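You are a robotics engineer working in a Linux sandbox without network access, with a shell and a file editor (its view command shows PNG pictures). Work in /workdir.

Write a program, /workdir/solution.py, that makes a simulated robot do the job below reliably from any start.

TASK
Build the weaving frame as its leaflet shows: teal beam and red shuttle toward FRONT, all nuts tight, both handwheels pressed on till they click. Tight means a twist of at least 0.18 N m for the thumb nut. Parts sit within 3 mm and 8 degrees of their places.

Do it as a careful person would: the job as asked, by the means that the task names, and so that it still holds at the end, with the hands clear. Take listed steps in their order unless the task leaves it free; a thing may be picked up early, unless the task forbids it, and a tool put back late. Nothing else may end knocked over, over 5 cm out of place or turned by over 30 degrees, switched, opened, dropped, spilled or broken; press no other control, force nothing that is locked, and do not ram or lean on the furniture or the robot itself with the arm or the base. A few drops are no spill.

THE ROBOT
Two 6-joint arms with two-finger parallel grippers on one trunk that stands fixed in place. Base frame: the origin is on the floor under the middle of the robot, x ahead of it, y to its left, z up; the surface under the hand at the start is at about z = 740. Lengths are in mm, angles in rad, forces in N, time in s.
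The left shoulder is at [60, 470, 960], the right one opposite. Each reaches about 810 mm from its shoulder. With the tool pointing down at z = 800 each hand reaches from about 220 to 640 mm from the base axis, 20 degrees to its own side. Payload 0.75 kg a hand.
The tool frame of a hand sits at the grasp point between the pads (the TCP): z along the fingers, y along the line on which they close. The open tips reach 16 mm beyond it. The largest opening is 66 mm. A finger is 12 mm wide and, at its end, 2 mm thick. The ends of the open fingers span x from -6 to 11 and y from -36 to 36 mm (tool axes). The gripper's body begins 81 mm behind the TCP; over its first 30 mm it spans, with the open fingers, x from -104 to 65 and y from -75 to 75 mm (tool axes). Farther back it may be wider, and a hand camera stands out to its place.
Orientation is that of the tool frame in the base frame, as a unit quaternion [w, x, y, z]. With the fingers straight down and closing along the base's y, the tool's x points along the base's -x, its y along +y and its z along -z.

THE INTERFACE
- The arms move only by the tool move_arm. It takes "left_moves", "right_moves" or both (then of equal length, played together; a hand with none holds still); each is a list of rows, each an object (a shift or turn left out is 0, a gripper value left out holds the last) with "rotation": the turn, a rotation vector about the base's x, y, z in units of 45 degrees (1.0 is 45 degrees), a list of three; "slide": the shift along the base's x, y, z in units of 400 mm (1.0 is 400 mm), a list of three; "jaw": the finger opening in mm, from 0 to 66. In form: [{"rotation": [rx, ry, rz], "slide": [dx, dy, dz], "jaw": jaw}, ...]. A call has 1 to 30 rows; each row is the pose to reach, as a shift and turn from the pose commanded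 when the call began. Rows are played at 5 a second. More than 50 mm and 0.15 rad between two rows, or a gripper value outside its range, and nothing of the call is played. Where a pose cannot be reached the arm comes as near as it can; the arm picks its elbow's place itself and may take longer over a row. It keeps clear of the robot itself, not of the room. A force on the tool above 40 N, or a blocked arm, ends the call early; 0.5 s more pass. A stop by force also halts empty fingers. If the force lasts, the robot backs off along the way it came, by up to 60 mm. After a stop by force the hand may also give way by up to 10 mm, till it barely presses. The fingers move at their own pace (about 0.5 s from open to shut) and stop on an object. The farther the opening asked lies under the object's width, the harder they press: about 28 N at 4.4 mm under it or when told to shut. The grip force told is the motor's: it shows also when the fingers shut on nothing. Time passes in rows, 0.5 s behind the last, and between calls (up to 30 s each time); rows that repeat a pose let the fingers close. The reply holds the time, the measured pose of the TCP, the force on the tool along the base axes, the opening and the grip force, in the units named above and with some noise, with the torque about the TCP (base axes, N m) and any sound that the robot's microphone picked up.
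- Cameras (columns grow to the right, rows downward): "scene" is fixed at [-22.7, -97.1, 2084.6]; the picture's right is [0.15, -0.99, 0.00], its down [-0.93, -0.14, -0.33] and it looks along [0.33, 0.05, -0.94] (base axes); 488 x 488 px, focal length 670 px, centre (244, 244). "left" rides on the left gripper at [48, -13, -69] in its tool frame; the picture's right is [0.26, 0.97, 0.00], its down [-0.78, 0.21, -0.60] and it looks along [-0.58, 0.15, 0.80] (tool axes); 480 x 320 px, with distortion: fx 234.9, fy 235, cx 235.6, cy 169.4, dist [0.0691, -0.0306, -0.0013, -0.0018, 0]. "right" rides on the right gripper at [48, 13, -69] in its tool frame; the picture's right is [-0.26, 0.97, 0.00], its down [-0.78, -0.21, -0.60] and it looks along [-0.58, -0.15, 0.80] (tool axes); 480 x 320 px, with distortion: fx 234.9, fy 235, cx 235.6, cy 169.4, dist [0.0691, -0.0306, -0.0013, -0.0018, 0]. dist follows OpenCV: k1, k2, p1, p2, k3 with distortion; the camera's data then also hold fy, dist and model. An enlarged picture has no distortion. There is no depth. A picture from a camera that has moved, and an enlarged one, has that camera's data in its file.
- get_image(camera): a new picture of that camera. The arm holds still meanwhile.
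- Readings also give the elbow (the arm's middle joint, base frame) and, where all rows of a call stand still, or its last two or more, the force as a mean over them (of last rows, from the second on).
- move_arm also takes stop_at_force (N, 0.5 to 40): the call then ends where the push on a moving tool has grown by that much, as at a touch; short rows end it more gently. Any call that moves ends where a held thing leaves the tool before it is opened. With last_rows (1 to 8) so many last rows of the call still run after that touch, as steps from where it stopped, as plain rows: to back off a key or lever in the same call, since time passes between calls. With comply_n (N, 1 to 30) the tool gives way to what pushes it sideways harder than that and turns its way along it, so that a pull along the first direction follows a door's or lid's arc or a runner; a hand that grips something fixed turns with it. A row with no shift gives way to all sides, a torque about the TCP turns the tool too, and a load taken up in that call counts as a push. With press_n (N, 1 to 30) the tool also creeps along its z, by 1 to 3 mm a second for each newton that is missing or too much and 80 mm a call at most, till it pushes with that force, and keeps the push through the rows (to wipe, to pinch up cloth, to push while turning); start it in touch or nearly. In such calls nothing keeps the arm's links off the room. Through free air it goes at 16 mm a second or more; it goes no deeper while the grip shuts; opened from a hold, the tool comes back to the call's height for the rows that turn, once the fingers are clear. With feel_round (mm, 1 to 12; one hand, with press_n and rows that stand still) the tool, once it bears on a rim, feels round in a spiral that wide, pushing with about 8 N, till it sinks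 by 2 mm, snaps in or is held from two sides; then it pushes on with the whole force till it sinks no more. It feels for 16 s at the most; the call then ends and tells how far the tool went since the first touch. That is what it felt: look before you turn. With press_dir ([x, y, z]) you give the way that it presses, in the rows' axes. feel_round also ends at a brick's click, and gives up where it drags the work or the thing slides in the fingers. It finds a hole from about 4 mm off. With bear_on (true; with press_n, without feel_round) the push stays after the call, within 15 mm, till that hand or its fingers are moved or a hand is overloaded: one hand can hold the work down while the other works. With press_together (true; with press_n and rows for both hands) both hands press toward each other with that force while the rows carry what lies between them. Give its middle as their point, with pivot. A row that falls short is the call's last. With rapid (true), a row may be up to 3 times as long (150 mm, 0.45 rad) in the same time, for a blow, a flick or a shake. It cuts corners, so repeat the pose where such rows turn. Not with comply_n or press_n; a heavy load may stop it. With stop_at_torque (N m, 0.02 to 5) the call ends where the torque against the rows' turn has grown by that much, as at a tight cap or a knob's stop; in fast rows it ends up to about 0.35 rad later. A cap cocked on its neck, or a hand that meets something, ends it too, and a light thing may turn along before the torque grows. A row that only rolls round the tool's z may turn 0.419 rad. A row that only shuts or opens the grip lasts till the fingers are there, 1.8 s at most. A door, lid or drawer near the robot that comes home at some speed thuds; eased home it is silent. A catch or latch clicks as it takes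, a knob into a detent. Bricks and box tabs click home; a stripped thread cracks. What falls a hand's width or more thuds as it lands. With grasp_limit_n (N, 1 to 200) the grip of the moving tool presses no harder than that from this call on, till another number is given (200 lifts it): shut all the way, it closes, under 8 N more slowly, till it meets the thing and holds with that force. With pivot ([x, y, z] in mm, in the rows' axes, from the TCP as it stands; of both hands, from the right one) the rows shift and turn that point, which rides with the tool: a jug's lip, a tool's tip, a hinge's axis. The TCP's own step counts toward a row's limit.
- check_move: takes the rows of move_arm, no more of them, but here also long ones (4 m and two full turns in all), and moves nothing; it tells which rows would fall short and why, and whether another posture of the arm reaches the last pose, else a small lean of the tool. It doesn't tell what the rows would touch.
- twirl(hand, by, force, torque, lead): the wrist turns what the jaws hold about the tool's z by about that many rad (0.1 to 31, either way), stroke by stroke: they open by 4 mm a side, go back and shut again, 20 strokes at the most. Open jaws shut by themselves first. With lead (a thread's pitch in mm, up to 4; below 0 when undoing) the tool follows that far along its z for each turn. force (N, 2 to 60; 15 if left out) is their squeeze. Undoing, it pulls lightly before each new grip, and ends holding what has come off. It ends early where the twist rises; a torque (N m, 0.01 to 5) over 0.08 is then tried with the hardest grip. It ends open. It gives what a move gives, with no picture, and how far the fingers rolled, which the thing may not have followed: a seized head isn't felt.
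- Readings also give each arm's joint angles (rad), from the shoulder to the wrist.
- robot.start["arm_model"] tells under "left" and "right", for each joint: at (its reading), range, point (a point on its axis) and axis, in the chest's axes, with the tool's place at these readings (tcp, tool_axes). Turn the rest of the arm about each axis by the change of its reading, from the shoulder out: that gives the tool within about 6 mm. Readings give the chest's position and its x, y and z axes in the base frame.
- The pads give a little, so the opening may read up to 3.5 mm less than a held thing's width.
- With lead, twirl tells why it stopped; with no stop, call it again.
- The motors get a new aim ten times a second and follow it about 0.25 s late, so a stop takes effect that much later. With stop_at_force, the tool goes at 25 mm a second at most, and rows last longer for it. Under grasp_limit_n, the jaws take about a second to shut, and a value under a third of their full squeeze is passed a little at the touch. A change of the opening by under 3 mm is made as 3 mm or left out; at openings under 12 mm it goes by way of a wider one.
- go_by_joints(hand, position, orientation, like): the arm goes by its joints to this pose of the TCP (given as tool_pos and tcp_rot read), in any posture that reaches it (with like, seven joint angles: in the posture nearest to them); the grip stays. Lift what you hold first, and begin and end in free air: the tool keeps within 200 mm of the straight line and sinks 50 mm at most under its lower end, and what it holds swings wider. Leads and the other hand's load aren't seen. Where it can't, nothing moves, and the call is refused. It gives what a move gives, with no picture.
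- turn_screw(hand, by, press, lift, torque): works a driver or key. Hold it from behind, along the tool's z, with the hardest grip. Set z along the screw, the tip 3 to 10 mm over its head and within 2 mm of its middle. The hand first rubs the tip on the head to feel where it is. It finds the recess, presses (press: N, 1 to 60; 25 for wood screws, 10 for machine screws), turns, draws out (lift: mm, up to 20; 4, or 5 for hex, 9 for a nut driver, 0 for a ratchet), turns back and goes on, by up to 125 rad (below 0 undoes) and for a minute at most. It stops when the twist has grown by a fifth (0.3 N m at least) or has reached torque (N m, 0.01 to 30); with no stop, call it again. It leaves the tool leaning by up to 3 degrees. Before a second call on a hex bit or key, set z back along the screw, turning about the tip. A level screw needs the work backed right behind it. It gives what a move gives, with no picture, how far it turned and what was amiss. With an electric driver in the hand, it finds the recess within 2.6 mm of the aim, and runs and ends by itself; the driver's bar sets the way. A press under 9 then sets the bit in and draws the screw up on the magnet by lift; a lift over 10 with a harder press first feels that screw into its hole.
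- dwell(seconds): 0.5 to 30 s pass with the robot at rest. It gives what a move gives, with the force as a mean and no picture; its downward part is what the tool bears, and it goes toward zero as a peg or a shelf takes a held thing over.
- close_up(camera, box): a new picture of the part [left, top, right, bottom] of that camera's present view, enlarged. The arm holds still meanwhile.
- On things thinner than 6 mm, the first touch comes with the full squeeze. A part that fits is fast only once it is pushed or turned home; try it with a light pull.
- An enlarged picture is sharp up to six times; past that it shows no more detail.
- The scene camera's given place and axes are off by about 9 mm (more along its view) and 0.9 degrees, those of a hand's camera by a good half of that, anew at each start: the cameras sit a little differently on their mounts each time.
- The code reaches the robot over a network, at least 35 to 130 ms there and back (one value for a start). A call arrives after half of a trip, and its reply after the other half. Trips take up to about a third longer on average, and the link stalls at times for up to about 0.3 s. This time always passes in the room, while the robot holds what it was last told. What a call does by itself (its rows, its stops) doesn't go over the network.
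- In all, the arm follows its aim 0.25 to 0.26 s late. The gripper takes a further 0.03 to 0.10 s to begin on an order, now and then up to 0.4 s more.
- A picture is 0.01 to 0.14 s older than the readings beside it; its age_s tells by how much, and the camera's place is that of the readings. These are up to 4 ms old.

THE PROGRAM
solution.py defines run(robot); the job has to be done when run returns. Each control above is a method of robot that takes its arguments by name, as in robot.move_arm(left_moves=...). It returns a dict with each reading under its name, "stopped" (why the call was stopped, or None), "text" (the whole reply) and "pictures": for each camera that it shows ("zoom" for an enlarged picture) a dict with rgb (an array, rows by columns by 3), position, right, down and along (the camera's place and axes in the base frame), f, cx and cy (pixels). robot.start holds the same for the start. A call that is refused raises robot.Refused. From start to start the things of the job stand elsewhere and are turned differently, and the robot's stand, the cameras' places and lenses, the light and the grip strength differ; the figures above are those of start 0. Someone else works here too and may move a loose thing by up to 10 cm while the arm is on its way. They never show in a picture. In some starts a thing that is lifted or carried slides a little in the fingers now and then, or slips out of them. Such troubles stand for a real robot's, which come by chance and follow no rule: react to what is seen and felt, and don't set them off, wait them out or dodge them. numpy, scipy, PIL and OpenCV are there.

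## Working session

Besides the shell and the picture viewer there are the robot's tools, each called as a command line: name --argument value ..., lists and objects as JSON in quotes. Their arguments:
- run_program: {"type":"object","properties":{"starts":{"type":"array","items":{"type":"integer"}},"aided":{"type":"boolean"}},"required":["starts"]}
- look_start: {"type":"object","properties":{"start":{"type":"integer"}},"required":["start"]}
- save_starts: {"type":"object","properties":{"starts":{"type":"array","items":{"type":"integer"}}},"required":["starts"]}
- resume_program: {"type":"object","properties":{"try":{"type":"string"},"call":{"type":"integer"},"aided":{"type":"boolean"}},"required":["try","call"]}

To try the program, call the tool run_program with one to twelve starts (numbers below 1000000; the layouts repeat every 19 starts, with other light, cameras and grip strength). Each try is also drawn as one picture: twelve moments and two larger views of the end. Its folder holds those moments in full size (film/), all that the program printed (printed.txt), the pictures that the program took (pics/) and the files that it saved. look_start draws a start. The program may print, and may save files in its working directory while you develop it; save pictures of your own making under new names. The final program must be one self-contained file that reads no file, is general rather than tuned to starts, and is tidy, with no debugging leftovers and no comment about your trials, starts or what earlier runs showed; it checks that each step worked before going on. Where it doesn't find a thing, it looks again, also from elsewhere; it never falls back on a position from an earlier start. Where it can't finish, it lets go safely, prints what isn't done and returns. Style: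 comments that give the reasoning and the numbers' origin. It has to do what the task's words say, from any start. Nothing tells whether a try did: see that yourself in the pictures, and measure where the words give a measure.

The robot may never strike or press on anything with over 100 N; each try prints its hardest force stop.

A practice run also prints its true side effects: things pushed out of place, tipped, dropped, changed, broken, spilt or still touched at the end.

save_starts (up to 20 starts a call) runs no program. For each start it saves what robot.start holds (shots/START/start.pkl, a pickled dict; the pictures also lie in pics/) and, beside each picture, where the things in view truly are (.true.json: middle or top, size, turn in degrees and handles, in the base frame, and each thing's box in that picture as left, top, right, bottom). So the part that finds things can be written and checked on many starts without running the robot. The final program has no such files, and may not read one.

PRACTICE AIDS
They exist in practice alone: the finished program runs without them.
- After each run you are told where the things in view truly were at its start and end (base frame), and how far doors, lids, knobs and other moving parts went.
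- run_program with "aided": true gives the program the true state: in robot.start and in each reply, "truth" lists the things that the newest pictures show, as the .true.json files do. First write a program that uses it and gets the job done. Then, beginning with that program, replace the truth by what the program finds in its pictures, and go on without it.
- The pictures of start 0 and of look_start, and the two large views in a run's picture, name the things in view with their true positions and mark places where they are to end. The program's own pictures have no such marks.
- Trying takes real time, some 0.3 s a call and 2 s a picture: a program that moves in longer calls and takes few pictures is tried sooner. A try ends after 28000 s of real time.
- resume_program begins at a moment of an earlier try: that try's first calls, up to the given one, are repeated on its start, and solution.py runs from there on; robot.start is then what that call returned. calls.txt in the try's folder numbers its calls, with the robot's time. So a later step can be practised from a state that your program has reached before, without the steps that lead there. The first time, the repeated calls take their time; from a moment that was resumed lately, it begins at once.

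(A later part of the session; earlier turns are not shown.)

```bash
cd /workdir; sed -n 222,275p src/k_handling.py; cat src/g_search.py
```

```text
        taken = cv2.dilate(np.uint8(covered(view, view.stage(self.things))), np.ones((15, 15))) > 0
        red, _, blue = cv2.split(cv2.GaussianBlur(view.rgb, (0, 0), 1.2))
        # In deep shade the mat is no longer blue, but it does not turn warm.
        odd = covered(view, [(Thing("mat's top", MAT_TOP), pose())]) & ~taken & (red > 1.05 * blue + 8)
        spots = on_level(view, np.argwhere(cv2.erode(np.uint8(odd), np.ones((7, 7))))[:, ::-1], 0.0)
        for place in self.looked_into:
            spots = spots[np.linalg.norm(spots - place, axis=1) > 30]
        area = (view.depth(spots) ** 2).sum() / view.f ** 2
        log('  odd', area)  #DEV
        if area > 200:  # mm², two fifths of a nut
            self.looked_into.append(spots[np.linalg.norm(spots - np.median(spots, 0), axis=1).argmin()])
            raise Trouble("something unknown lies on the mat", place=self.looked_into[-1])

    def reach_for(self, arm, thing, grasp):
        """Brings the open fingers down round a thing that was just measured. The shoulder
        sticks and then slips, now and then too far; then the hand comes in anew."""
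        goal = thing.T @ grasp
        for within in (2.5, 3.0, 4.0):
            arm.line(backed_off(goal, 25), backed_off(goal, 9), pace=14)
            for off in (5, 1.3, 0.3, 0.3):
                if arm.force[2] > BEARING + 2:
                    raise Trouble(f"a finger came down on the {thing.name} or beside it", thing)
                if off > 1 or size_of(gap(arm.tool @ pose(PINCH), goal @ pose(PINCH)))[0] > 1.3:
                    arm.steer(backed_off(goal, off), PINCH)
            miss = carry(inverse(goal) @ arm.tool, PINCH) - PINCH
            log('  reached', miss)  #DEV
            if np.linalg.norm(miss) < within:
                return
        raise Trouble(f"the fingers did not get round the {thing.name}", thing)

    def take(self, move):
        arm, part = move.arm, move.part
        part.T = planned = part.T @ move.twin
        opening = max(squeeze((part.T @ move.grasp)[None], width, self.heights([part]))[1][0]
                      for width in (move.width, move.width + 30 * abs(move.skew)))
        self.travel(arm, arm.model.joints(backed_off(part.T @ move.grasp, HOVER)), opening)
        view = arm.look()
        # On the frame a slat shows poorly, but the fingers tell whether it is there.
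        perched = self.perch_of(part) is not None and self.measure_frame(view)
        if perched:
            part.T = self.perch_of(part)
        elif not self.measure([part], [view], doubt_at_rest(part)):
            raise Trouble(f"the {part.name} is not where it was", part)
        self.check_mat(view)
        if apart(part.shape, planned, part.T) > 6:
            raise Trouble(f"the {part.name} lies otherwise than planned for")
        self.reach_for(arm, part, move.grasp)
        lying = inverse(arm.tool) @ part.T
        arm.grip(0)
        log('  gripped', arm.opening, move.width)  #DEV
        # The tips may come down on the shuttle's yarn, which is 4.5 mm thicker than its wood.
        if not -4.5 < arm.opening - move.width < 3 + 3 * (part.name == "shuttle"):
            raise Trouble(f"the fingers shut to {arm.opening} mm on the {part.name}", part)
        part.T = slipped(lying, inverse(GRASPS[part.name].poses[move.number]))

# ======================================================================================
# Searching the pictures for a part: its colour tells where to try, its edges decide.
# ======================================================================================

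UPRIGHT, ON_SIDE, ON_OTHER_SIDE, UPSIDE_DOWN = (spin(EX, a * np.pi / 2) for a in (0, 1, -1, 2))
FLAT_DOWN = [UPRIGHT, spin(EY, np.pi / 2), spin(EY, -np.pi / 2)]
# For each kind: how many there are, the colour to look for, and the ways it can lie.
KINDS = {
    "base": (1, "board", [UPRIGHT]),
    "side": (2, "wood", [UPRIGHT, ON_SIDE]),
    "teal beam": (1, "teal", [UPRIGHT]),
    "cream beam": (1, "cream", [UPRIGHT]),
    "heddle": (1, "wood", FLAT_DOWN[:2]),
    "shuttle": (1, "red", FLAT_DOWN[:2]),
    "shed stick": (1, "walnut", FLAT_DOWN[:2]),
    "wheel": (2, "black", [UPRIGHT, ON_SIDE, ON_OTHER_SIDE]),
    "nut": (4, "brass", [UPRIGHT, UPSIDE_DOWN, ON_SIDE]),
    "cap": (4, "walnut", [UPRIGHT, ON_SIDE, ON_OTHER_SIDE, UPSIDE_DOWN]),
}
# The places that the mat's rack and cradles have for parts; they are tried first.
HOLDERS = {"shuttle": [(-75, -245, 16.7)], "shed stick": [(-28, -245, 16.6)],
           "teal beam": [(27, -245, 22)], "cream beam": [(93, -245, 22)],
           "heddle": [(148, -245, 12.6)], "wheel": [(-134, -150, 23.4), (-134, -220, 23.4)]}
HALF_TURN = spin(EZ, np.pi)
MAT_TOP = Shape([box(both(MAT_HALF[0] - 6), both(MAT_HALF[1] - 6), (-1, 0), "mat")])


def doubt_of(across, up, tilt, yaw):
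    """A pose's covariance from its spreads in mm and degrees."""
    return np.diag(np.array([across, across, up, tilt * DEG, tilt * DEG, yaw * DEG]) ** 2)


def covered(view, stage):
    """The pixels that these things take up, and a little more."""
    mask = np.zeros(view.rgb.shape[:2], np.uint8)
    for thing, T in stage:
        for solid in thing.shape.solids[thing.name in ("mat", "table"):]:
            corners = carry(T, solid.corners)
            if view.depth(corners).min() < 20:
                corners = carry(T, np.linspace(*solid.ends.swapaxes(0, 1), 30).reshape(-1, 3))
            corners = corners[view.depth(corners) >= 20]
            if len(corners):
                pixels = np.rint(view.project(corners)).astype(np.int32)
                cv2.fillConvexPoly(mask, cv2.convexHull(pixels), 1)
    return cv2.dilate(mask, np.ones((3, 3))) > 0


def looks_like(view, material):
    """For each pixel, from 0 to 1, whether it has that material's colour."""
    k = MATERIALS.index(material)
    rgb = cv2.GaussianBlur(view.rgb, (0, 0), 0.8)
    tone, table = chroma(rgb), CHROMAS[MATERIALS.index("table")]
    off = np.linalg.norm(tone - CHROMAS[k], axis=2) / TONE_SPREAD[k]
    if material == "walnut":  # the table is as dark where it is shaded, but yellower
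        off += 6 * ((tone - CHROMAS[k]) @ unit(table - CHROMAS[k]) / 0.27 - 0.15).clip(0)
    # Brightness counts against the mat's: shade takes much away, a gleam adds little.
    light = np.log(rgb.mean(2) + LOG_FLOOR) - BRIGHTNESS[k]
    if view.blue.mean() > 0.02:
        light -= np.log(np.median(rgb[view.blue].mean(1)) + LOG_FLOOR) - BRIGHTNESS[0]
    off = np.hypot(off, np.maximum(light - 0.25, -0.7 - light).clip(0) / 0.12)
    return (1 / (1 + (off / 2) ** 4) * ~view.blue).astype(np.float32)


def lay(name, T, heights):
    """The part at that place, tipped and lowered till it lies as low as it can."""
    shape = SHAPES[name]
    T, middle = T @ pose(shape.middle), shape.middle
    tips = np.arange(-27, 28, 3) * DEG if name == "cap" else [0]
    trials = np.array([nudge(T, np.r_[0, 0, 0, a, b, 0]) @ pose(-middle)
                       for a, b in itertools.product(tips, repeat=2)])
    points = SKINS[name] @ trials[:, :3, :3].swapaxes(1, 2) + trials[:, None, :3, 3]
    lifts = (heights.under(points, 0.0) - points[..., 2]).max(1)
    tipped = np.linalg.norm(gap(trials, T)[:, 3:], axis=1)
    best = np.argmin(lifts + 4 * tipped)
    return shift(z=lifts[best]) @ trials[best]


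def on_table(places):
    """Whether a part can lie at these places: behind the table's edge, and not under the leaflet."""
    return (places[..., 0] > -198) & ((places[..., 0] < LEAFLET + 15) | (np.abs(places[..., 1]) > 220))


def likely_places(name, views, things, heights, count):
    """Poses at which the part would account for colour not accounted for."""
    _, material, rests = KINDS[name]
    shape, cell = SHAPES[name], 3.0
    # The yellow cloth, off the mat's left end, would pass for brass.
    low, high = (-220.0, -430.0), (340.0, 400.0 if name == "nut" else 520.0)
    votes = []
    for view in views:
        taken = covered(view, view.stage(things))
        # Over the mat, anything that is not blue is worth a try; beside it, all is pale wood.
        over_mat = covered(view, [(Thing("mat's top", MAT_TOP), pose())]) & ~view.blue
        telling = np.where(over_mat | (material not in ("wood", "board")), 2, 1)
        vote = np.maximum(telling * looks_like(view, material) - 1, 1.4 * over_mat - 1)
        votes.append(np.dstack([vote * ~taken, ~taken]))
    coloured = np.concatenate([s.corners for s in shape.solids
                               if s.material == MATERIALS.index(material)])
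    places = []
    for rest, ground in itertools.product(rests, (4, TABLE_Z + 2) if name == "cap" else (2,)):
        corners = carry(rest, coloured - shape.middle)
        level = (corners[:, 2].max() + corners[:, 2].min()) / 2 - carry(
            rest, shape.corners - shape.middle)[:, 2].min()
        total = 0
        for view, vote in zip(views, votes):
            laid, seen = from_above(view, level + ground, low, high, cell, vote.astype(np.float32))
            total = total + laid * seen[..., None]
        evidence = (total[..., 0] / (total[..., 1] + 0.7)).astype(np.float32)
        size = int(np.abs(corners).max() * 1.5 / cell) + 5
        scores, yaws = [], np.arange(0, 180, np.clip(400 / shape.radius, 4, 15)) * DEG
        for yaw in yaws:
            inside = np.zeros((2 * size + 1,) * 2, np.uint8)
            cells = carry(spin(EZ, yaw), corners)[:, 1::-1] / cell + size
            cv2.fillConvexPoly(inside, cv2.convexHull(np.rint(cells).astype(np.int32)), 1)
            around = cv2.dilate(inside, np.ones((9, 9))) - cv2.dilate(inside, np.ones((3, 3)))
            kernel = inside / inside.sum() - 0.5 * around / around.sum()
            scores.append(cv2.filter2D(evidence, -1, kernel.astype(np.float32)))
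        best, yaw_at = np.max(scores, 0), yaws[np.argmax(scores, 0)]
        best[~on_table(low + cell * np.stack(np.indices(best.shape), -1))] = 0
        for _ in range(count):
            i, j = np.unravel_index(best.argmax(), best.shape)
            if best[i, j] < 0.3:
                break
            for half in (pose(), HALF_TURN):
                T = flat(*(low + cell * np.array([i, j])), 0, yaw_at[i, j]) @ half @ rest
                places.append(lay(name, T @ pose(-shape.middle), heights))
            cv2.circle(best, (int(j), int(i)), int(min(shape.radius, 35) / cell), -9, -1)
    return places


def exposure(thing, T, views, things):
    """Which of a thing's points, at that pose, each view has a free sight of."""
    points = carry(T, SKINS[thing.name][::1 + len(SKINS[thing.name]) // 60])
    free = np.zeros((len(views), len(points)), bool)
    for view, row in zip(views, free):
        depth, pixels = view.depth(points), view.project(points)
        inside = view.holds(pixels, 3) & (depth > 20)
        if inside.any():
            stage = [(t, P) for t, P in view.stage(things) if t is not thing]
            row[inside] = cast(stage, view.T[:3, 3], view.rays(pixels[inside]))[0] > depth[inside] - 3
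    return free


def best_views(thing, T, views, things, count):
    """The views that show most of a thing at that pose, the nearer the better."""
    worth = exposure(thing, T, views, things).mean(1) / [
        max(view.depth(carry(T, thing.shape.middle)), 60) for view in views]
    return [views[k] for k in np.argsort(-worth)[:count] if worth[k] > 0.25 * worth.max()]


def try_at(thing, T, views, things, rough=1.0, riders=()):
    """Fits a part from a rough pose, with the (thing, pose on it) pairs that ride on it.
    Returns how well the edges show, and the pose."""
    views = best_views(thing, T, views, things, 4)
    if not views:
        return 0.0, T
    loose = thing.name == "cap"
    spread = doubt_of(5 * rough, 4 if loose else 1.5, 12 if loose else 1.5, 8 * rough)
    turns = np.linspace(-1, 1, 7) * rough * 8 / thing.shape.radius
    middle = carry(T, thing.shape.middle) - T[:3, 3]
    search = np.array([np.r_[(x, y, 0) - np.cross(EZ * yaw, middle), 0, 0, yaw] for x, y, yaw in
                       itertools.product(*[np.linspace(-8, 8, 9) * rough] * 2, turns)])
    group, poses = zip((thing, T), *[(rider, T @ on) for rider, on in riders])
    poses, _, merit = fit(group, views, things, spread, (10 * rough, 4.0, 2.5, 1.5), poses, search)
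    return merit, poses[0]


ENOUGH = 0.5  # the agreement from which a part counts as seen; wrong poses reach about 0.4
SURE = 0.75  # from here on, a fit needs no second thoughts
# How a fit may have gone wrong, as moves in the part's own frame. Along a side the slots repeat.
# A cap is nearly a plain block, and may lie on its back or lean on something.
MISTAKES = {"side": [shift(x) for x in range(-60, 61, 15)],
            "cap": [shift(z=CAP_HEIGHT / 2) @ spin(EX, lean * DEG) @ shift(z=-CAP_HEIGHT / 2) @ way_up
                    for way_up in (pose(), TURN_OVER) for lean in (-25, 0, 25)]}


def apart(shape, A, B):
    """How far any corner of a shape's box moves from one pose to the other."""
    corners = list(itertools.product(*zip(shape.low, shape.high)))
    return np.linalg.norm(carry(A, corners) - carry(B, corners), axis=1).max()


def overlaps(thing, other):
    """Whether a good part of one thing would lie inside the other."""
    points = carry(inverse(other.T) @ thing.T, 0.7 * SKINS[thing.name] + 0.3 * thing.shape.middle)
    inside = [(points @ solid.normals.T < solid.offsets).all(1) for solid in other.shape.solids]
    return np.any(inside, 0).mean() > 0.3


def search(missing, haunts, views, things, stand, enough):
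    """Gives poses to as many of these parts, all of one kind, as the views show. Returns
    the places where something like them shows, but not well enough."""
    name, found, hints = missing[0].name, [], []
    probe = Thing(name, SHAPES[name])
    for rough in (0, 1, 2):
        known, places = [t for t in things if t not in missing] + found, haunts
        if rough:
            heights = Heights(stand, [(t.shape, t.T) for t in known if t.holder is None])
            places = likely_places(name, views, known, heights, len(missing) - len(found) + rough)
        if rough == 2 and name == "cap":  # a gleam may leave too little colour to tell its heading
            middles = [carry(T, probe.shape.middle)[:2] for T in reversed(places)]
            spots = {tuple(np.rint(middle / 20)): middle for middle in middles}
            places = [lay(name, flat(*spot, 0, yaw * DEG) @ pose(-probe.shape.middle), heights)
                      for spot in spots.values() for yaw in range(0, 360, 36)]
        tries = sorted((try_at(probe, T, views, known, max(rough, 1)) for T in places),
                       key=lambda pair: -pair[0])
        # A second go, from where the first ended, catches parts that were only half met.
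        again, beyond_doubt = [], 0.95 if name == "cap" else SURE
        for merit, T in tries:
            if 0.3 < merit < beyond_doubt and all(apart(probe.shape, T, P) > 4 for P in again):
                again.append(T)
        tries += [try_at(probe, T @ mistake, views, known)
                  for T in again[:12] for mistake in MISTAKES.get(name, [pose()])]
        for merit, probe.T in sorted(tries, key=lambda pair: -pair[0]):
            if merit < ENOUGH or len(found) == len(missing):
                break
            others = [t for t in known + found if t.name not in ("mat", "table", "base")]
            # A fit may have strayed along the line of sight; then other views give it the lie.
            if (not on_table(probe.middle) or any(overlaps(probe, t) for t in others)
                    or try_at(probe, probe.T, views, known)[0] < 0.8 * ENOUGH):
                continue
            # A sliver at a picture's border fits nearly anything.
            shown = exposure(probe, probe.T, views, known).any(0).mean()
            if rough and merit * min(shown / 0.7, 1) < enough:
                hints.append(probe.middle)
            else:
                found.append(missing[len(found)])
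                found[-1].T = probe.T
                log('found', name, merit, probe.middle.round(1), probe.T[:3, 2], round(yaw_of(probe.T) / DEG))  #DEV
        if len(found) == len(missing):
            return []
    return hints
```

```bash
cd /workdir; cat src/n_job.py
```

```text
# ======================================================================================
# The job: the leaflet's steps in their order, and carrying on when one goes wrong.
# ======================================================================================

PATIENCE = 12  # so many steps may fail with no further part getting done


class Job(Dragging):
    def __init__(self, robot):
        super().__init__(robot)
        self.surveyed = False
        self.settled = False  # whether the frame stands where it is to stand for the next part

    def survey(self):
        """Finds the mat, calibrates both arms and finds all parts, each time from the start.
        Only what has been built is taken to be about where it was."""
        self.surveyed = False
        for arm in self.arms:
            self.rest(arm)
        replies = self.robot.start, self.robot.get_image(camera="scene")
        mat = find_mat([reply["pictures"]["scene"] for reply in replies], MAT_OVER_FLOOR)
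        log('mat', mat[:3, 3], yaw_of(mat) / DEG)  #DEV
        if mat is None:
            raise Trouble("the mat is not to be found")
        for arm in self.arms:
            arm.model, arm.bias = Calibration(arm.side, inverse(mat)), pose()
        built = self.frame + self.aboard if len(self.frame) > 1 else []
        for part in self.parts:
            if part not in built:
                part.T = None
        views = [view for arm in self.arms for view in self.calibrate(arm)]
        if built:
            self.find_frame()
        self.find_all(self.parts, views)
        self.surveyed = True

    def places_for(self, part, heights, count):
        """Parking places. They stay the same from plan to plan, so that a relay keeps to its way.
        The base's board serves only if nothing will be built round the part meanwhile."""
        due = [seat.name for seat in self.due]
        board = self.base.T if part.name in due and due != ["side", "side"] else None
        return parking_places(part.name, heights, board, np.random.default_rng(self.failures), count)

    @property
    def due(self):
        """The seats of the present step that are not done."""
        waiting = [seat for seat in self.seats if not seat.done]
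        return [seat for seat in waiting if seat.step == waiting[0].step]

    def best_move(self, relays):
        """The cheapest move toward a due seat, or None. A part in the hand comes first, and
        parts near the frame are used up early, since they hem it in."""
        held = [part for part in self.loose if part.holder is not None]
        moves, places = [], {}
        for part in held or self.loose:
            seats = [seat for seat in self.due if seat.name == part.name and seat.part is None]
            seats = [seat for seat in seats if self.at_seat(part, seat)] or seats
            if not seats:
                continue
            if relays and part.name not in places:
                places[part.name] = self.places_for(part, self.heights(), 50)
            move = plan_move(self, part, seats, *places.get(part.name, ()))
            moves += [move] * bool(np.isfinite(move.cost))
        return min(moves, default=None, key=lambda move: move.cost + np.linalg.norm(
            move.part.middle - self.base.middle) / 400)

    def clearing_move(self, part, tracks=()):
        """The cheapest move that parks a part away from the frame's tracks, or None."""
        swept = [(self.base.shape, T) for track in tracks for T in track]
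        places, prices = self.places_for(part, self.heights([part], swept), 60)
        if not places:
            return None
        prices += [max(280 - abs(T[1, 3]), 0) / 100 for T in places]
        move = plan_move(self, part, [], places, prices)
        return move if np.isfinite(move.cost) else None

    def carry_out(self, move):
        arm, part, seat = move.arm, move.part, move.seat
        log('MOVE', part.name, arm.name, move.cost, 'to', seat.T[:2, 3] if seat else move.goal[:3, 3], 'lean', move.grasp[:3, 2])  #DEV
        self.grudges[part, arm, move.number] += 0.5  # should the move fail, another is tried
        if seat is not None:
            seat.felt = False
        if part.holder is None:
            self.take(move)
        if seat is None:
            self.park(move)
        else:
            seat.tried = True
            self.balks.append((arm, seat, self.base.T))
            self.fit_in(move)
            self.balks.pop()
        self.grudges[part, arm, move.number] -= 0.5

    def fit_in(self, move):
        if move.part.name == "wheel":
            return self.push_on(move)
        if move.seat.felt:
            opening, witness = squeeze(move.arm.tool[None], move.width, self.heights())[1][0], None
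        else:
            opening, witness = self.insert(move)
        if move.part.name == "nut":
            return self.start_nut(move.arm, move.seat)
        self.let_go(move.arm, opening)
        self.confirm(witness, move.part, move.seat)

    def serves_at(self, T, blockers):
        """Whether a due seat can be served with the frame there and those parts out of the way."""
        kept = [part.T for part in self.parts]
        self.put_frame(T)
        for part in blockers:
            part.T = self.spare_pose(part)
        serves = bool(self.best_move(False) or self.best_move(True))
        for part, T in zip(self.parts, kept):
            part.T = T
        return serves

    def spare_pose(self, part):
        """A stand-in for the place where a part will be parked: by the nearer front corner."""
        return shift(*(np.array([-120, np.copysign(320, part.middle[1])]) - part.middle[:2])) @ part.T

    def make_way(self, stuck=(), thorough=False):
        """No part can go straight to its seat: relays one, clears the way or drags the frame."""
        planner, relay = DragPlanner(self, stuck, 1 if thorough else BERTH), self.best_move(True)
        # A drag ends some 4 mm and 2 degrees off its plan.
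        errors = [np.zeros(6)] if thorough else [np.r_[4, 0, 0, 0, 0, yaw] for yaw in both(2 * DEG)]
        for stand in planner.stands(90 if thorough else 30):
            blockers = [part for k, part in enumerate(planner.movable) if stand.blockers & 2 << k]
            if not stand.legs:
                if relay is not None:
                    break
                continue
            heights = self.heights(self.frame + self.aboard + blockers)
            grips = [planner.grip_for(leg, heights) for leg in stand.legs]
            if None in grips or not all(self.serves_at(nudge(stand.T, error), blockers)
                                        for error in errors):
                continue
            tracks = [planner.track(leg) for leg in stand.legs]
            log('PLAN', [(round(t[-1, 0, 3]), round(t[-1, 1, 3]), round(yaw_of(t[-1]) / DEG)) for t in tracks], [p.name for p in blockers], stand.score)  #DEV
            if not blockers:
                self.settled = len(tracks) == 1
                return self.drag(*grips[0], tracks[0])
            move = next(filter(None, (self.clearing_move(part, tracks) for part in blockers)), None)
            return self.carry_out(move) if move else self.make_way((*stuck, *blockers), thorough)
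        if relay is not None:
            self.settled = True
            return self.carry_out(relay)
        if not thorough:
            return self.make_way(stuck, True)
        # A part that seems out of reach may lie otherwise than it is taken to.
        parts = [part for part in self.loose if any(seat.name == part.name for seat in self.due)]
        part = parts[self.failures // 2 % len(parts)]
        raise Trouble(f"no way to bring the {part.name} to its place", part)

    def advance(self):
        for seat in self.due:
            if seat.part is not None:
                return self.tighten(seat)
        move = self.best_move(False) or self.settled and self.best_move(True)
        self.settled = bool(move) and move.seat is None
        return self.carry_out(move) if move else self.make_way()

    def withdraw(self, arm):
        """Frees a hand that is down among the parts, and takes it up. Returns the place
        where it lost its load, if it did."""
        arm.ease()
        if np.linalg.norm(arm.force) > 8:
            arm.sense()
            arm.ease()
        part, place = arm.load, None
        if part and (arm.emptied or arm.opening < GRASPS[part.name].widths[part.grasp] - 4.5):
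            self.release(arm, 0)
            place, part.T = part.middle * (1, 1, 0), self.perch_of(part)
        elif part and part.name == "side" and any(
                (np.abs(carry(inverse(self.base.T @ seat.T), part.world[:3, 3])) < (5, 5, 54)).all()
                for seat in self.due):
            self.release(arm, 0)  # deep on its studs, it would take the frame up with it
        for k in range(3):
            if self.heights().clear(arm.tool[None], arm.outline(), 12.0)[0]:
                break
            if arm.load is None and k == 0:
                arm.grip(arm.opening + 8)
            arm.home_in(backed_off(arm.tool, HOVER), 8, 2)
        return place

    def take_stock(self, place, suspect=None):
        """Looks whether the parts round a place are where they were; those that are not, and a
        loose one that keeps giving trouble, count as lost. Returns the view."""
        view = self.look_at(place, 210)
        for part in self.parts[1:]:
            doubted = part is suspect or part.seat is None and part.T is not None and (
                np.linalg.norm((part.middle - place)[:2]) < 130 and self.perch_of(part) is None)
            if not doubted or part.holder is not None or part.T is None:
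                continue
            lost = (part is suspect and part.seat is None
                    and (part.name == "cap" or self.suspicions[part] > 1))
            if not lost and not (view and self.measure([part], [view], doubt_at_rest(part), 6)):
                close = part.name != "cap" and self.look_at(part.middle, 170, 45)
                lost = not (close and self.measure([part], [close], doubt_of(3, 3, 6, 6), 30))
            if lost:
                self.unseat(part)
                part.T = None
        return view

    def recover(self, trouble, puzzled):
        """Gets the hands clear and brings what is known of the bench up to date. puzzled: so many
        steps have failed that the mat itself may have shifted, and its cells be miscounted."""
        place, suspect = trouble.place, trouble.suspect
        for arm in sorted(self.arms, key=lambda arm: arm.load is None):
            lost = self.withdraw(arm)
            place = place if lost is None else lost
        if puzzled and all(arm.load is None for arm in self.arms):
            self.survey()
        self.find_frame()
        if suspect is not None and suspect.T is not None and suspect is not self.base:
            self.suspicions[suspect] += 1
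            if suspect.holder is None:
                place = suspect.middle
            elif not self.find_load(suspect.holder) or self.suspicions[suspect] % 2 == 0:
                self.put_down(suspect.holder)  # a new grasp may do better
        if place is None and self.aboard:  # what lies on the frame is apt to shift
            place = self.aboard[0].middle
        view = None if place is None else self.take_stock(place, suspect)
        self.find_all(self.parts, [view] * (view is not None), place)
        for part in self.frame[1:]:
            if not self.at_seat(part, part.seat):
                self.unseat(part)
        for part, seat in itertools.product(self.loose, self.due):
            # A wheel counts only once it has been heard to click, a slat once it was felt to sit.
            if self.perch_of(part) is not None:
                part.T = self.perch_of(part)
            elif (part.name == seat.name != "wheel" and part.holder is None and seat.part is None
                  and self.at_seat(part, seat)):
                self.put_in(part, seat)

    def find_load(self, arm):
        """Looks for a part that has swung far in the fingers, against a plain background."""
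        self.rest(arm)
        view = arm.look()
        if arm.load.name in SLATS and self.measure_load(arm, [view], 0.1, 0.6):
            return True
        return self.measure_load(arm, [view], 2.5)

    def inspect(self):
        """A last look at every part in its seat, from nearer by where it does not show."""
        self.find_frame()
        views = [self.look_at(self.base.middle + EZ * 30, 220, heading) for heading in (-50, 50)]
        views = [view for view in views if view is not None]
        for seat in self.seats:
            if not self.sits(seat.part, seat, views):
                self.confirm(None, seat.part, seat)

    def build(self):
        """Returns whether the frame was finished."""
        trouble, most_done, patience = None, 0, PATIENCE
        for _ in range(200):
            try:
                if not self.surveyed:
                    self.survey()
                elif trouble is not None:
                    self.recover(trouble, patience in (8, 4))
                trouble = None
                checkpoint(self)  #DEV
                if not self.due:
                    self.inspect()
                    return True
                self.advance()
            except (Trouble, ArithmeticError, LookupError, ValueError, self.robot.Refused) as error:
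                print(f"Trouble: {error}.")
                log('TROUBLE', str(error), '' if isinstance(error, Trouble) else __import__('traceback').format_exc())  #DEV
                checkpoint(self)  #DEV
                trouble = error if isinstance(error, Trouble) else Trouble(str(error))
                self.failures += 1
                done = sum(seat.done for seat in self.seats)
                patience = PATIENCE if done > most_done else patience - 1
                most_done = max(most_done, done)
                if patience == 0:
                    break
        return False

    def stand_down(self):
        """Sets down whatever the hands hold, and takes them away from the work."""
        for arm in sorted(self.arms, key=lambda arm: arm.load is not None):
            for step in (self.withdraw, self.put_down, self.rest):
                try:
                    step(arm)
                except Trouble as error:
                    print(f"Trouble: {error}.")

    def put_down(self, arm):
        if arm.load is not None:
            move = self.clearing_move(arm.load)
            if move is None:
                raise Trouble(f"there is no place to set the {arm.load.name} down")
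            self.park(move)


def run(robot):
    job = Job(robot)
    job = Job(_Counted(robot)); _LOG['bench'] = job  #DEV
    job.unfold()
    finished = job.build()
    job.stand_down()
    undone = ", ".join(seat.name for seat in job.seats if not seat.done) or "the last check"
    log('END', finished, undone)  #DEV
    print("The weaving frame is built." if finished else f"Not done: {undone}.")
```

```bash
cd /workdir; cat src/i_bench.py
```

```text
# ======================================================================================
# The bench: what is known of the room, getting about in it, and looking at things.
# ======================================================================================

DOWN = spin(EY, np.pi)  # the tool pointing down, its camera on the robot's side
REST = np.array([0.7, -0.62, 2.2, 0.0, 1.56, 0.7])  # folded beside the mat, hand high
CLOTH = Shape([box(both(130), (440, 620), (TABLE_Z, 65), "table")])  # where it may hide a part
MAT_OVER_FLOOR = 749.0  # the table's 740 and the mat's 9; the calibration refines it


class Bench:
    def __init__(self, robot):
        self.robot = robot
        self.arms = [Arm(robot, name) for name in ("left", "right")]
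        self.arms[0].other, self.arms[1].other = self.arms[::-1]
        self.fixtures = [Thing(name, SHAPES[name], pose()) for name in ("mat", "table")]
        self.parts = [Thing(name, SHAPES[name]) for name, kind in KINDS.items()
                      for _ in range(kind[0])]
        self.base = self.parts[0]
        self.failures = 0  # each one changes what is tried next

    @property
    def things(self):
        return self.fixtures + [part for part in self.parts if part.T is not None]

    def heights(self, without=(), more=()):
        placed = [(t.shape, t.T) for t in self.things
                  if t.holder is None and t not in without and t.name != "table"]
        if any(part.T is None for part in self.parts):  # then keep over the tallest of them
            placed.append((Shape([box(both(260), both(430), (0, 95), "wood")]), pose()))
        return Heights(self.arms[0].model.stand(), placed + list(more))

    def route(self, arm, goal):
        """Joint knots to the goal that keep clear, by way of raised poses if need be."""
        points, heights = arm.outline(), self.heights()

        def raised(q, lift):
            T = arm.model.tool(q)
            inward = unit((arm.model.stand() @ links(arm.side, q)[0] - T)[:3, 3] * (1, 1, 0))
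            poses = np.array([pose(EZ * lift + inward * pull) @ T for pull in (0, 20, 50, 90)])
            able = np.flatnonzero(arm.reaches(poses) > 0)
            return [arm.model.joints(poses[able[0]])] if lift and len(able) else []

        lifts = sorted(itertools.product((0, 25, 50, 90, 140), repeat=2), key=sum)
        for margin, (first, last) in itertools.product((12.0, 6.0), lifts):
            knots = [arm.q] + raised(arm.q, first) + raised(goal, last) + [goal]
            path = np.concatenate([np.linspace(a, b, 2 + int(np.abs(b - a).max() / 0.015))
                                   for a, b in zip(knots, knots[1:])])
            poses, spare = arm.model.tool(path), arm.spare(path)
            # The ends may be tighter than the way between them, and straight up is always out.
            gone, left = gap(poses[0], poses), gap(poses, poses[-1])
            starting, ending = (np.linalg.norm(way[:, :3], axis=1) < 2 * margin for way in (gone, left))
            starting |= ((np.linalg.norm(gone[:, :2], axis=1) < margin) & (gone[:, 2] > 0)
                         & (np.linalg.norm(gone[:, 3:], axis=1) < 3 * DEG))
            if (spare.min() >= min(spare[0] - 0.01, max(spare[-1], -0.04) - 0.01, 0)
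                    and heights.clear(poses[~starting & ~ending], points, margin).all()
                    and heights.clear(poses[ending | starting & (first == 0)], points, 0.8).all()):
                hands, arms = arm.off_other(poses, points), arm.off_other_arm(path) - 80
                if all(room.min() >= min(room[0] - 3, 2 * margin) for room in (hands, arms)):
                    return knots[1:]
        raise Trouble(f"no free way for the {arm.name} arm", arm.load)

    def travel(self, arm, goal, jaw=None, alone=True):
        """Takes an arm to these joint readings through free air. Unless both are to work
        together, the other one first goes to its rest."""
        if alone:
            try:
                self.rest(arm.other)
            except Trouble:  # this one may be in its way
                self.rest(arm)
                self.rest(arm.other)
        knots = self.route(arm, goal)
        arm.bias = pose()
        reply = arm.follow(arm.paced(knots, 36 if arm.load is None else 26), jaw)
        far, turned = size_of(gap(arm.tool, arm.model.tool(goal)))
        if reply["stopped"] or far > 20 or turned > 6:
            log('travel', arm.q - goal)  #DEV
            raise Trouble(f"the {arm.name} arm was held up on its way")

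    def rest(self, arm):
        if np.abs(arm.q - REST).max() > 0.1:
            self.travel(arm, REST, alone=False)

    def outlooks(self, arm, target, distance):
        """The joint readings and tool poses that show a point ahead of the fingers, with the
        heading and the two leans of each, and how steeply it looks down."""
        mount = arm.model.mount()
        spot = carry(mount, unit(np.array([0, -0.36, 1])) * distance)  # clear of the fingers
        out = unit((target - arm.shoulder) * (1, 1, 0))
        choices = np.array(list(itertools.product(
            range(-180, 180, 15), range(-30, 61, 10), range(-30, 31, 15)))) * DEG
        tilts = Rotation.from_rotvec(choices[:, 1:2] * np.cross(out, EZ) + choices[:, 2:] * out)
        poses = hinge(2, choices[:, 0]) @ DOWN
        poses[:, :3, :3] = tilts.as_matrix() @ poses[:, :3, :3]
        poses[:, :3, 3] = target - poses[:, :3, :3] @ spot
        steepness = -unit(target - (poses @ mount)[:, :3, 3])[:, 2]
        good = (arm.reaches(poses) > 0.02) & (steepness > 0.45)
        return arm.model.joints(poses)[good], poses[good], choices[good], steepness[good]

    def viewpoints(self, arm, target, distance, heading=None, lean=(0, 0)):
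        """Joint readings that show a point, best first."""
        q, poses, choices, steepness = self.outlooks(arm, target, distance)
        cost = np.linalg.norm(choices[:, 1:] - np.array(lean) * DEG, axis=1) + 3 * (1 - steepness)
        cost += (0.15 * np.abs(q - arm.q).max(1) if heading is None
                 else 0.7 * np.abs(wrap(choices[:, 0] - heading * DEG)))
        good = np.argsort(cost)[:120]
        return q[good[self.heights().clear(poses[good], arm.outline(), 12.0)]]

    def view_of(self, arm, target, distance, heading=None, lean=(0, 0)):
        """Goes and looks at a point. Returns None if this arm cannot get it in view."""
        for farther in (1.0, 1.25, 1.6):
            goals = self.viewpoints(arm, np.array(target, float), distance * farther, heading, lean)
            if len(goals):
                self.travel(arm, goals[0], WIDEST if arm.load is None else None)
                return arm.look()
        return None

    def calibrate(self, arm):
        """Finds the camera's seat and the arm's errors. Returns views of its half of the mat."""
        side = arm.side
        # The first view takes in a corner of the mat, which tells the bold squares apart.
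        corner, distance = np.array([-120, side * 290.0, 0]), 290 - 25 * (self.failures % 4)
        self.travel(arm, self.viewpoints(arm, corner, distance, (0, 25, -25)[self.failures % 3])[0])
        shots = []
        for opening in (22.0, 42.0, WIDEST):
            arm.grip(opening)
            shots.append((arm.shoot(), arm.opening))
        arm.model.first_mount, agrees = find_mount(side, shots)
        log('mount', arm.name, gap(nominal_mount(side), arm.model.first_mount) * [1, 1, 1, 1e3, 1e3, 1e3], agrees)  #DEV
        if agrees < ENOUGH:
            raise Trouble(f"the {arm.name} hand's camera does not make out its fingers")
        if not arm.look(shots[-1][0]).placed:
            for distance, heading in ((220, 0), (200, 30), (240, -30), (170, 0)):
                view = self.view_of(arm, (-125, side * 305, 0), distance, side * heading)
                if view is not None and view.placed:
                    break
            else:
                raise Trouble(f"the {arm.name} hand's camera does not make out the mat's grid")
        # Headings and leans differ, so that each joint's error shows.
        views = [self.view_of(arm, (x, side * y, 0), 250, side * heading, (ahead, side * aside))
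                 for x, y, heading, ahead, aside in (
                     (-110, 200, 0, 0, 0), (-70, 320, 60, -10, 15), (70, 320, 15, 0, -15),
                     (90, 200, -30, 10, 0), (0, 200, -75, 20, 15), (-120, 50, -30, 10, -15),
                     (60, 30, 0, 20, 0))]
        views = [view for view in views if view is not None]
        if sum(view.placed for view in views) < 4:
            raise Trouble(f"the {arm.name} hand's views of the mat do not agree")
        return views

    def unfold(self):
        """From wherever they start, both arms go outward, level or rising, to their rests."""
        paths = [arm.paced(arm.straight(arm.model.tool(REST)), 36) for arm in self.arms]
        count = max(len(path) for path in paths)
        rows = {arm.name + "_moves": arm.rows(arm.aims(np.r_[path, [REST] * count][:count])[0], WIDEST)
                for arm, path in zip(self.arms, paths)}
        self.arms[0].note(self.robot.move_arm(**rows))

    def nearest_arms(self, point):
        """The arms, the nearer one first; but one with a load comes last."""
        return sorted(self.arms, key=lambda arm: (arm.load is not None,
                                                  np.linalg.norm(arm.shoulder - point)))

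    def look_at(self, point, distance, heading=None):
        for arm in self.nearest_arms(point):
            view = self.view_of(arm, point, distance, heading)
            if view is not None:
                return view
        return None

    def side_views(self, arm, part, T, more=(), shunned=()):
        """The joint readings and tool poses from which an arm's camera sees the face of a long
        part at pose T, best first, and their costs. more: what else may hide it."""
        half = (part.shape.high - part.shape.low) / 2
        along = np.eye(3)[half.argmax()]
        target, points = carry(T, part.shape.middle), carry(T, SKINS[part.name][::5])
        q, poses = (np.concatenate(v) for v in zip(*[self.outlooks(arm, target, far)[:2]
                                                     for far in (190, 230, 280)]))
        mount = arm.model.mount()
        cameras = (poses @ mount)[:, :3, 3]
        sight = unit(target - cameras)
        cost = (np.linalg.norm(target - cameras, axis=1) / 150 + 0.15 * np.abs(q - arm.q).max(1)
                + 4 * np.linalg.norm(np.abs(sight @ T[:3, :3]) - np.where(along, 0.3, 0.67), axis=1))
        for view in shunned:
            cost += 1.5 * (sight @ unit(target - view.T[:3, 3]) > np.cos(25 * DEG))
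        # Both ends should be in the picture, and clear of the fingers.
        ends = carry(T, part.shape.middle + np.outer(both(0.95), half * along))
        ends = inverse(poses @ mount) @ np.r_[ends.T, [[1, 1]]]
        ends = (ends[:, :3] / ends[:, 2:3]).swapaxes(1, 2).reshape(-1, 3)
        fingers = [(Thing("fingers", fingers_shape(WIDEST)), inverse(mount))]
        lost = cast(fingers, np.zeros(3), ends)[1] != UNKNOWN
        cost += (lost | (np.abs(ends[:, :2]) > (0.95, 0.66)).any(1)).reshape(-1, 2).sum(1)
        stage = [(Thing("cloth", CLOTH), pose())] + [
            (t, t.T) for t in self.things if t in self.parts and t is not part and t.holder is None]
        cells = np.rint(6 * sight) @ (400, 20, 1)
        for cell in np.unique(cells):
            camera = cameras[cells == cell].mean(0)
            met = cast(stage + list(more), camera, unit(points - camera))[0]
            cost[cells == cell] += 6 * np.mean(met < np.linalg.norm(points - camera, axis=1) - 4)
        best = np.argsort(cost)[:900]
        best = best[self.heights().clear(poses[best], arm.outline(), 12.0)]
        return q[best], poses[best], cost[best]

    def look_across(self, part, shunned):
        """A view of a long part from the side, by a free hand, and from elsewhere than before."""
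        offers = [(cost[0], arm, q[0]) for arm in self.arms if arm.load is None
                  for q, _, cost in [self.side_views(arm, part, part.T, (), shunned)] if len(q)]
        if not offers:
            return None
        _, arm, q = min(offers, key=lambda offer: offer[0])
        self.travel(arm, q, WIDEST)
        return arm.look()

    def haunts(self, name):
        """The poses at which a part is looked for first."""
        return [pose(place) for place in HOLDERS.get(name, ())]

    def find_all(self, parts, views, near=None):
        """Finds the parts whose places are unknown. While some stay missing, it goes and
        looks at doubtful matches and where the views show least, first round the place where
        they last were. With more views, it is content with weaker matches."""
        spots = np.array(list(itertools.product(range(-180, 301, 30), range(-390, 481, 30), [0.0])))
        spots = spots[on_table(spots)]
        wanted = np.where((np.abs(spots[:, :2] - (0, 30)) < (190, 400)).all(1), 1, 0.2)
        if near is not None:
            wanted += 8 * (np.linalg.norm((spots - near)[:, :2], axis=1) < 130)
        close = np.linalg.norm(spots[:, None] - spots, axis=2) < 75
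        views, counted, studied = list(views), 0, []
        caps = [part for part in parts if part.name == "cap" and part.T is None]
        for round_ in range(18):
            hints = []
            for name in KINDS:
                missing = [part for part in parts if part.name == name and part.T is None]
                if missing and views:
                    hints += search(missing, self.haunts(name), views, self.things,
                                    self.arms[0].model.stand(), max(0.7 - 0.05 * round_, ENOUGH))
            if all(part.T is not None for part in parts):
                # Seen from above only, a cap's height and which way up it lies are in doubt.
                fresh = [cap for cap in caps
                         if all(np.linalg.norm(cap.middle - place) > 25 for place in studied)]
                if not fresh:
                    return
                for cap in fresh:
                    studied.append(cap.middle)
                    first = [view for view in [self.look_across(cap, ())] if view]
                    views += first + [view for view in [self.look_across(cap, first)] if view]
                for cap in fresh:
                    cap.T = None
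                continue
            for view in views[counted:]:
                depth, pixels = view.depth(spots), view.project(spots)
                met = cast(view.stage(self.things), view.T[:3, 3], view.rays(pixels))[0]
                wanted[view.holds(pixels, 15) & (met > depth - 25) & (depth < 380)] *= 0.3
            counted = len(views)
            spot = np.argmax(close @ wanted)
            target = hints[0] if hints and round_ % 2 == 0 else spots[spot]
            wanted[np.linalg.norm(spots - target, axis=1) < 75] *= 0.5
            view = self.look_at(target, 230, (0, 50, -50)[round_ % 3])
            views += [view] * (view is not None)
        raise Trouble("not to be found: " + ", ".join(part.name for part in parts if part.T is None))
```

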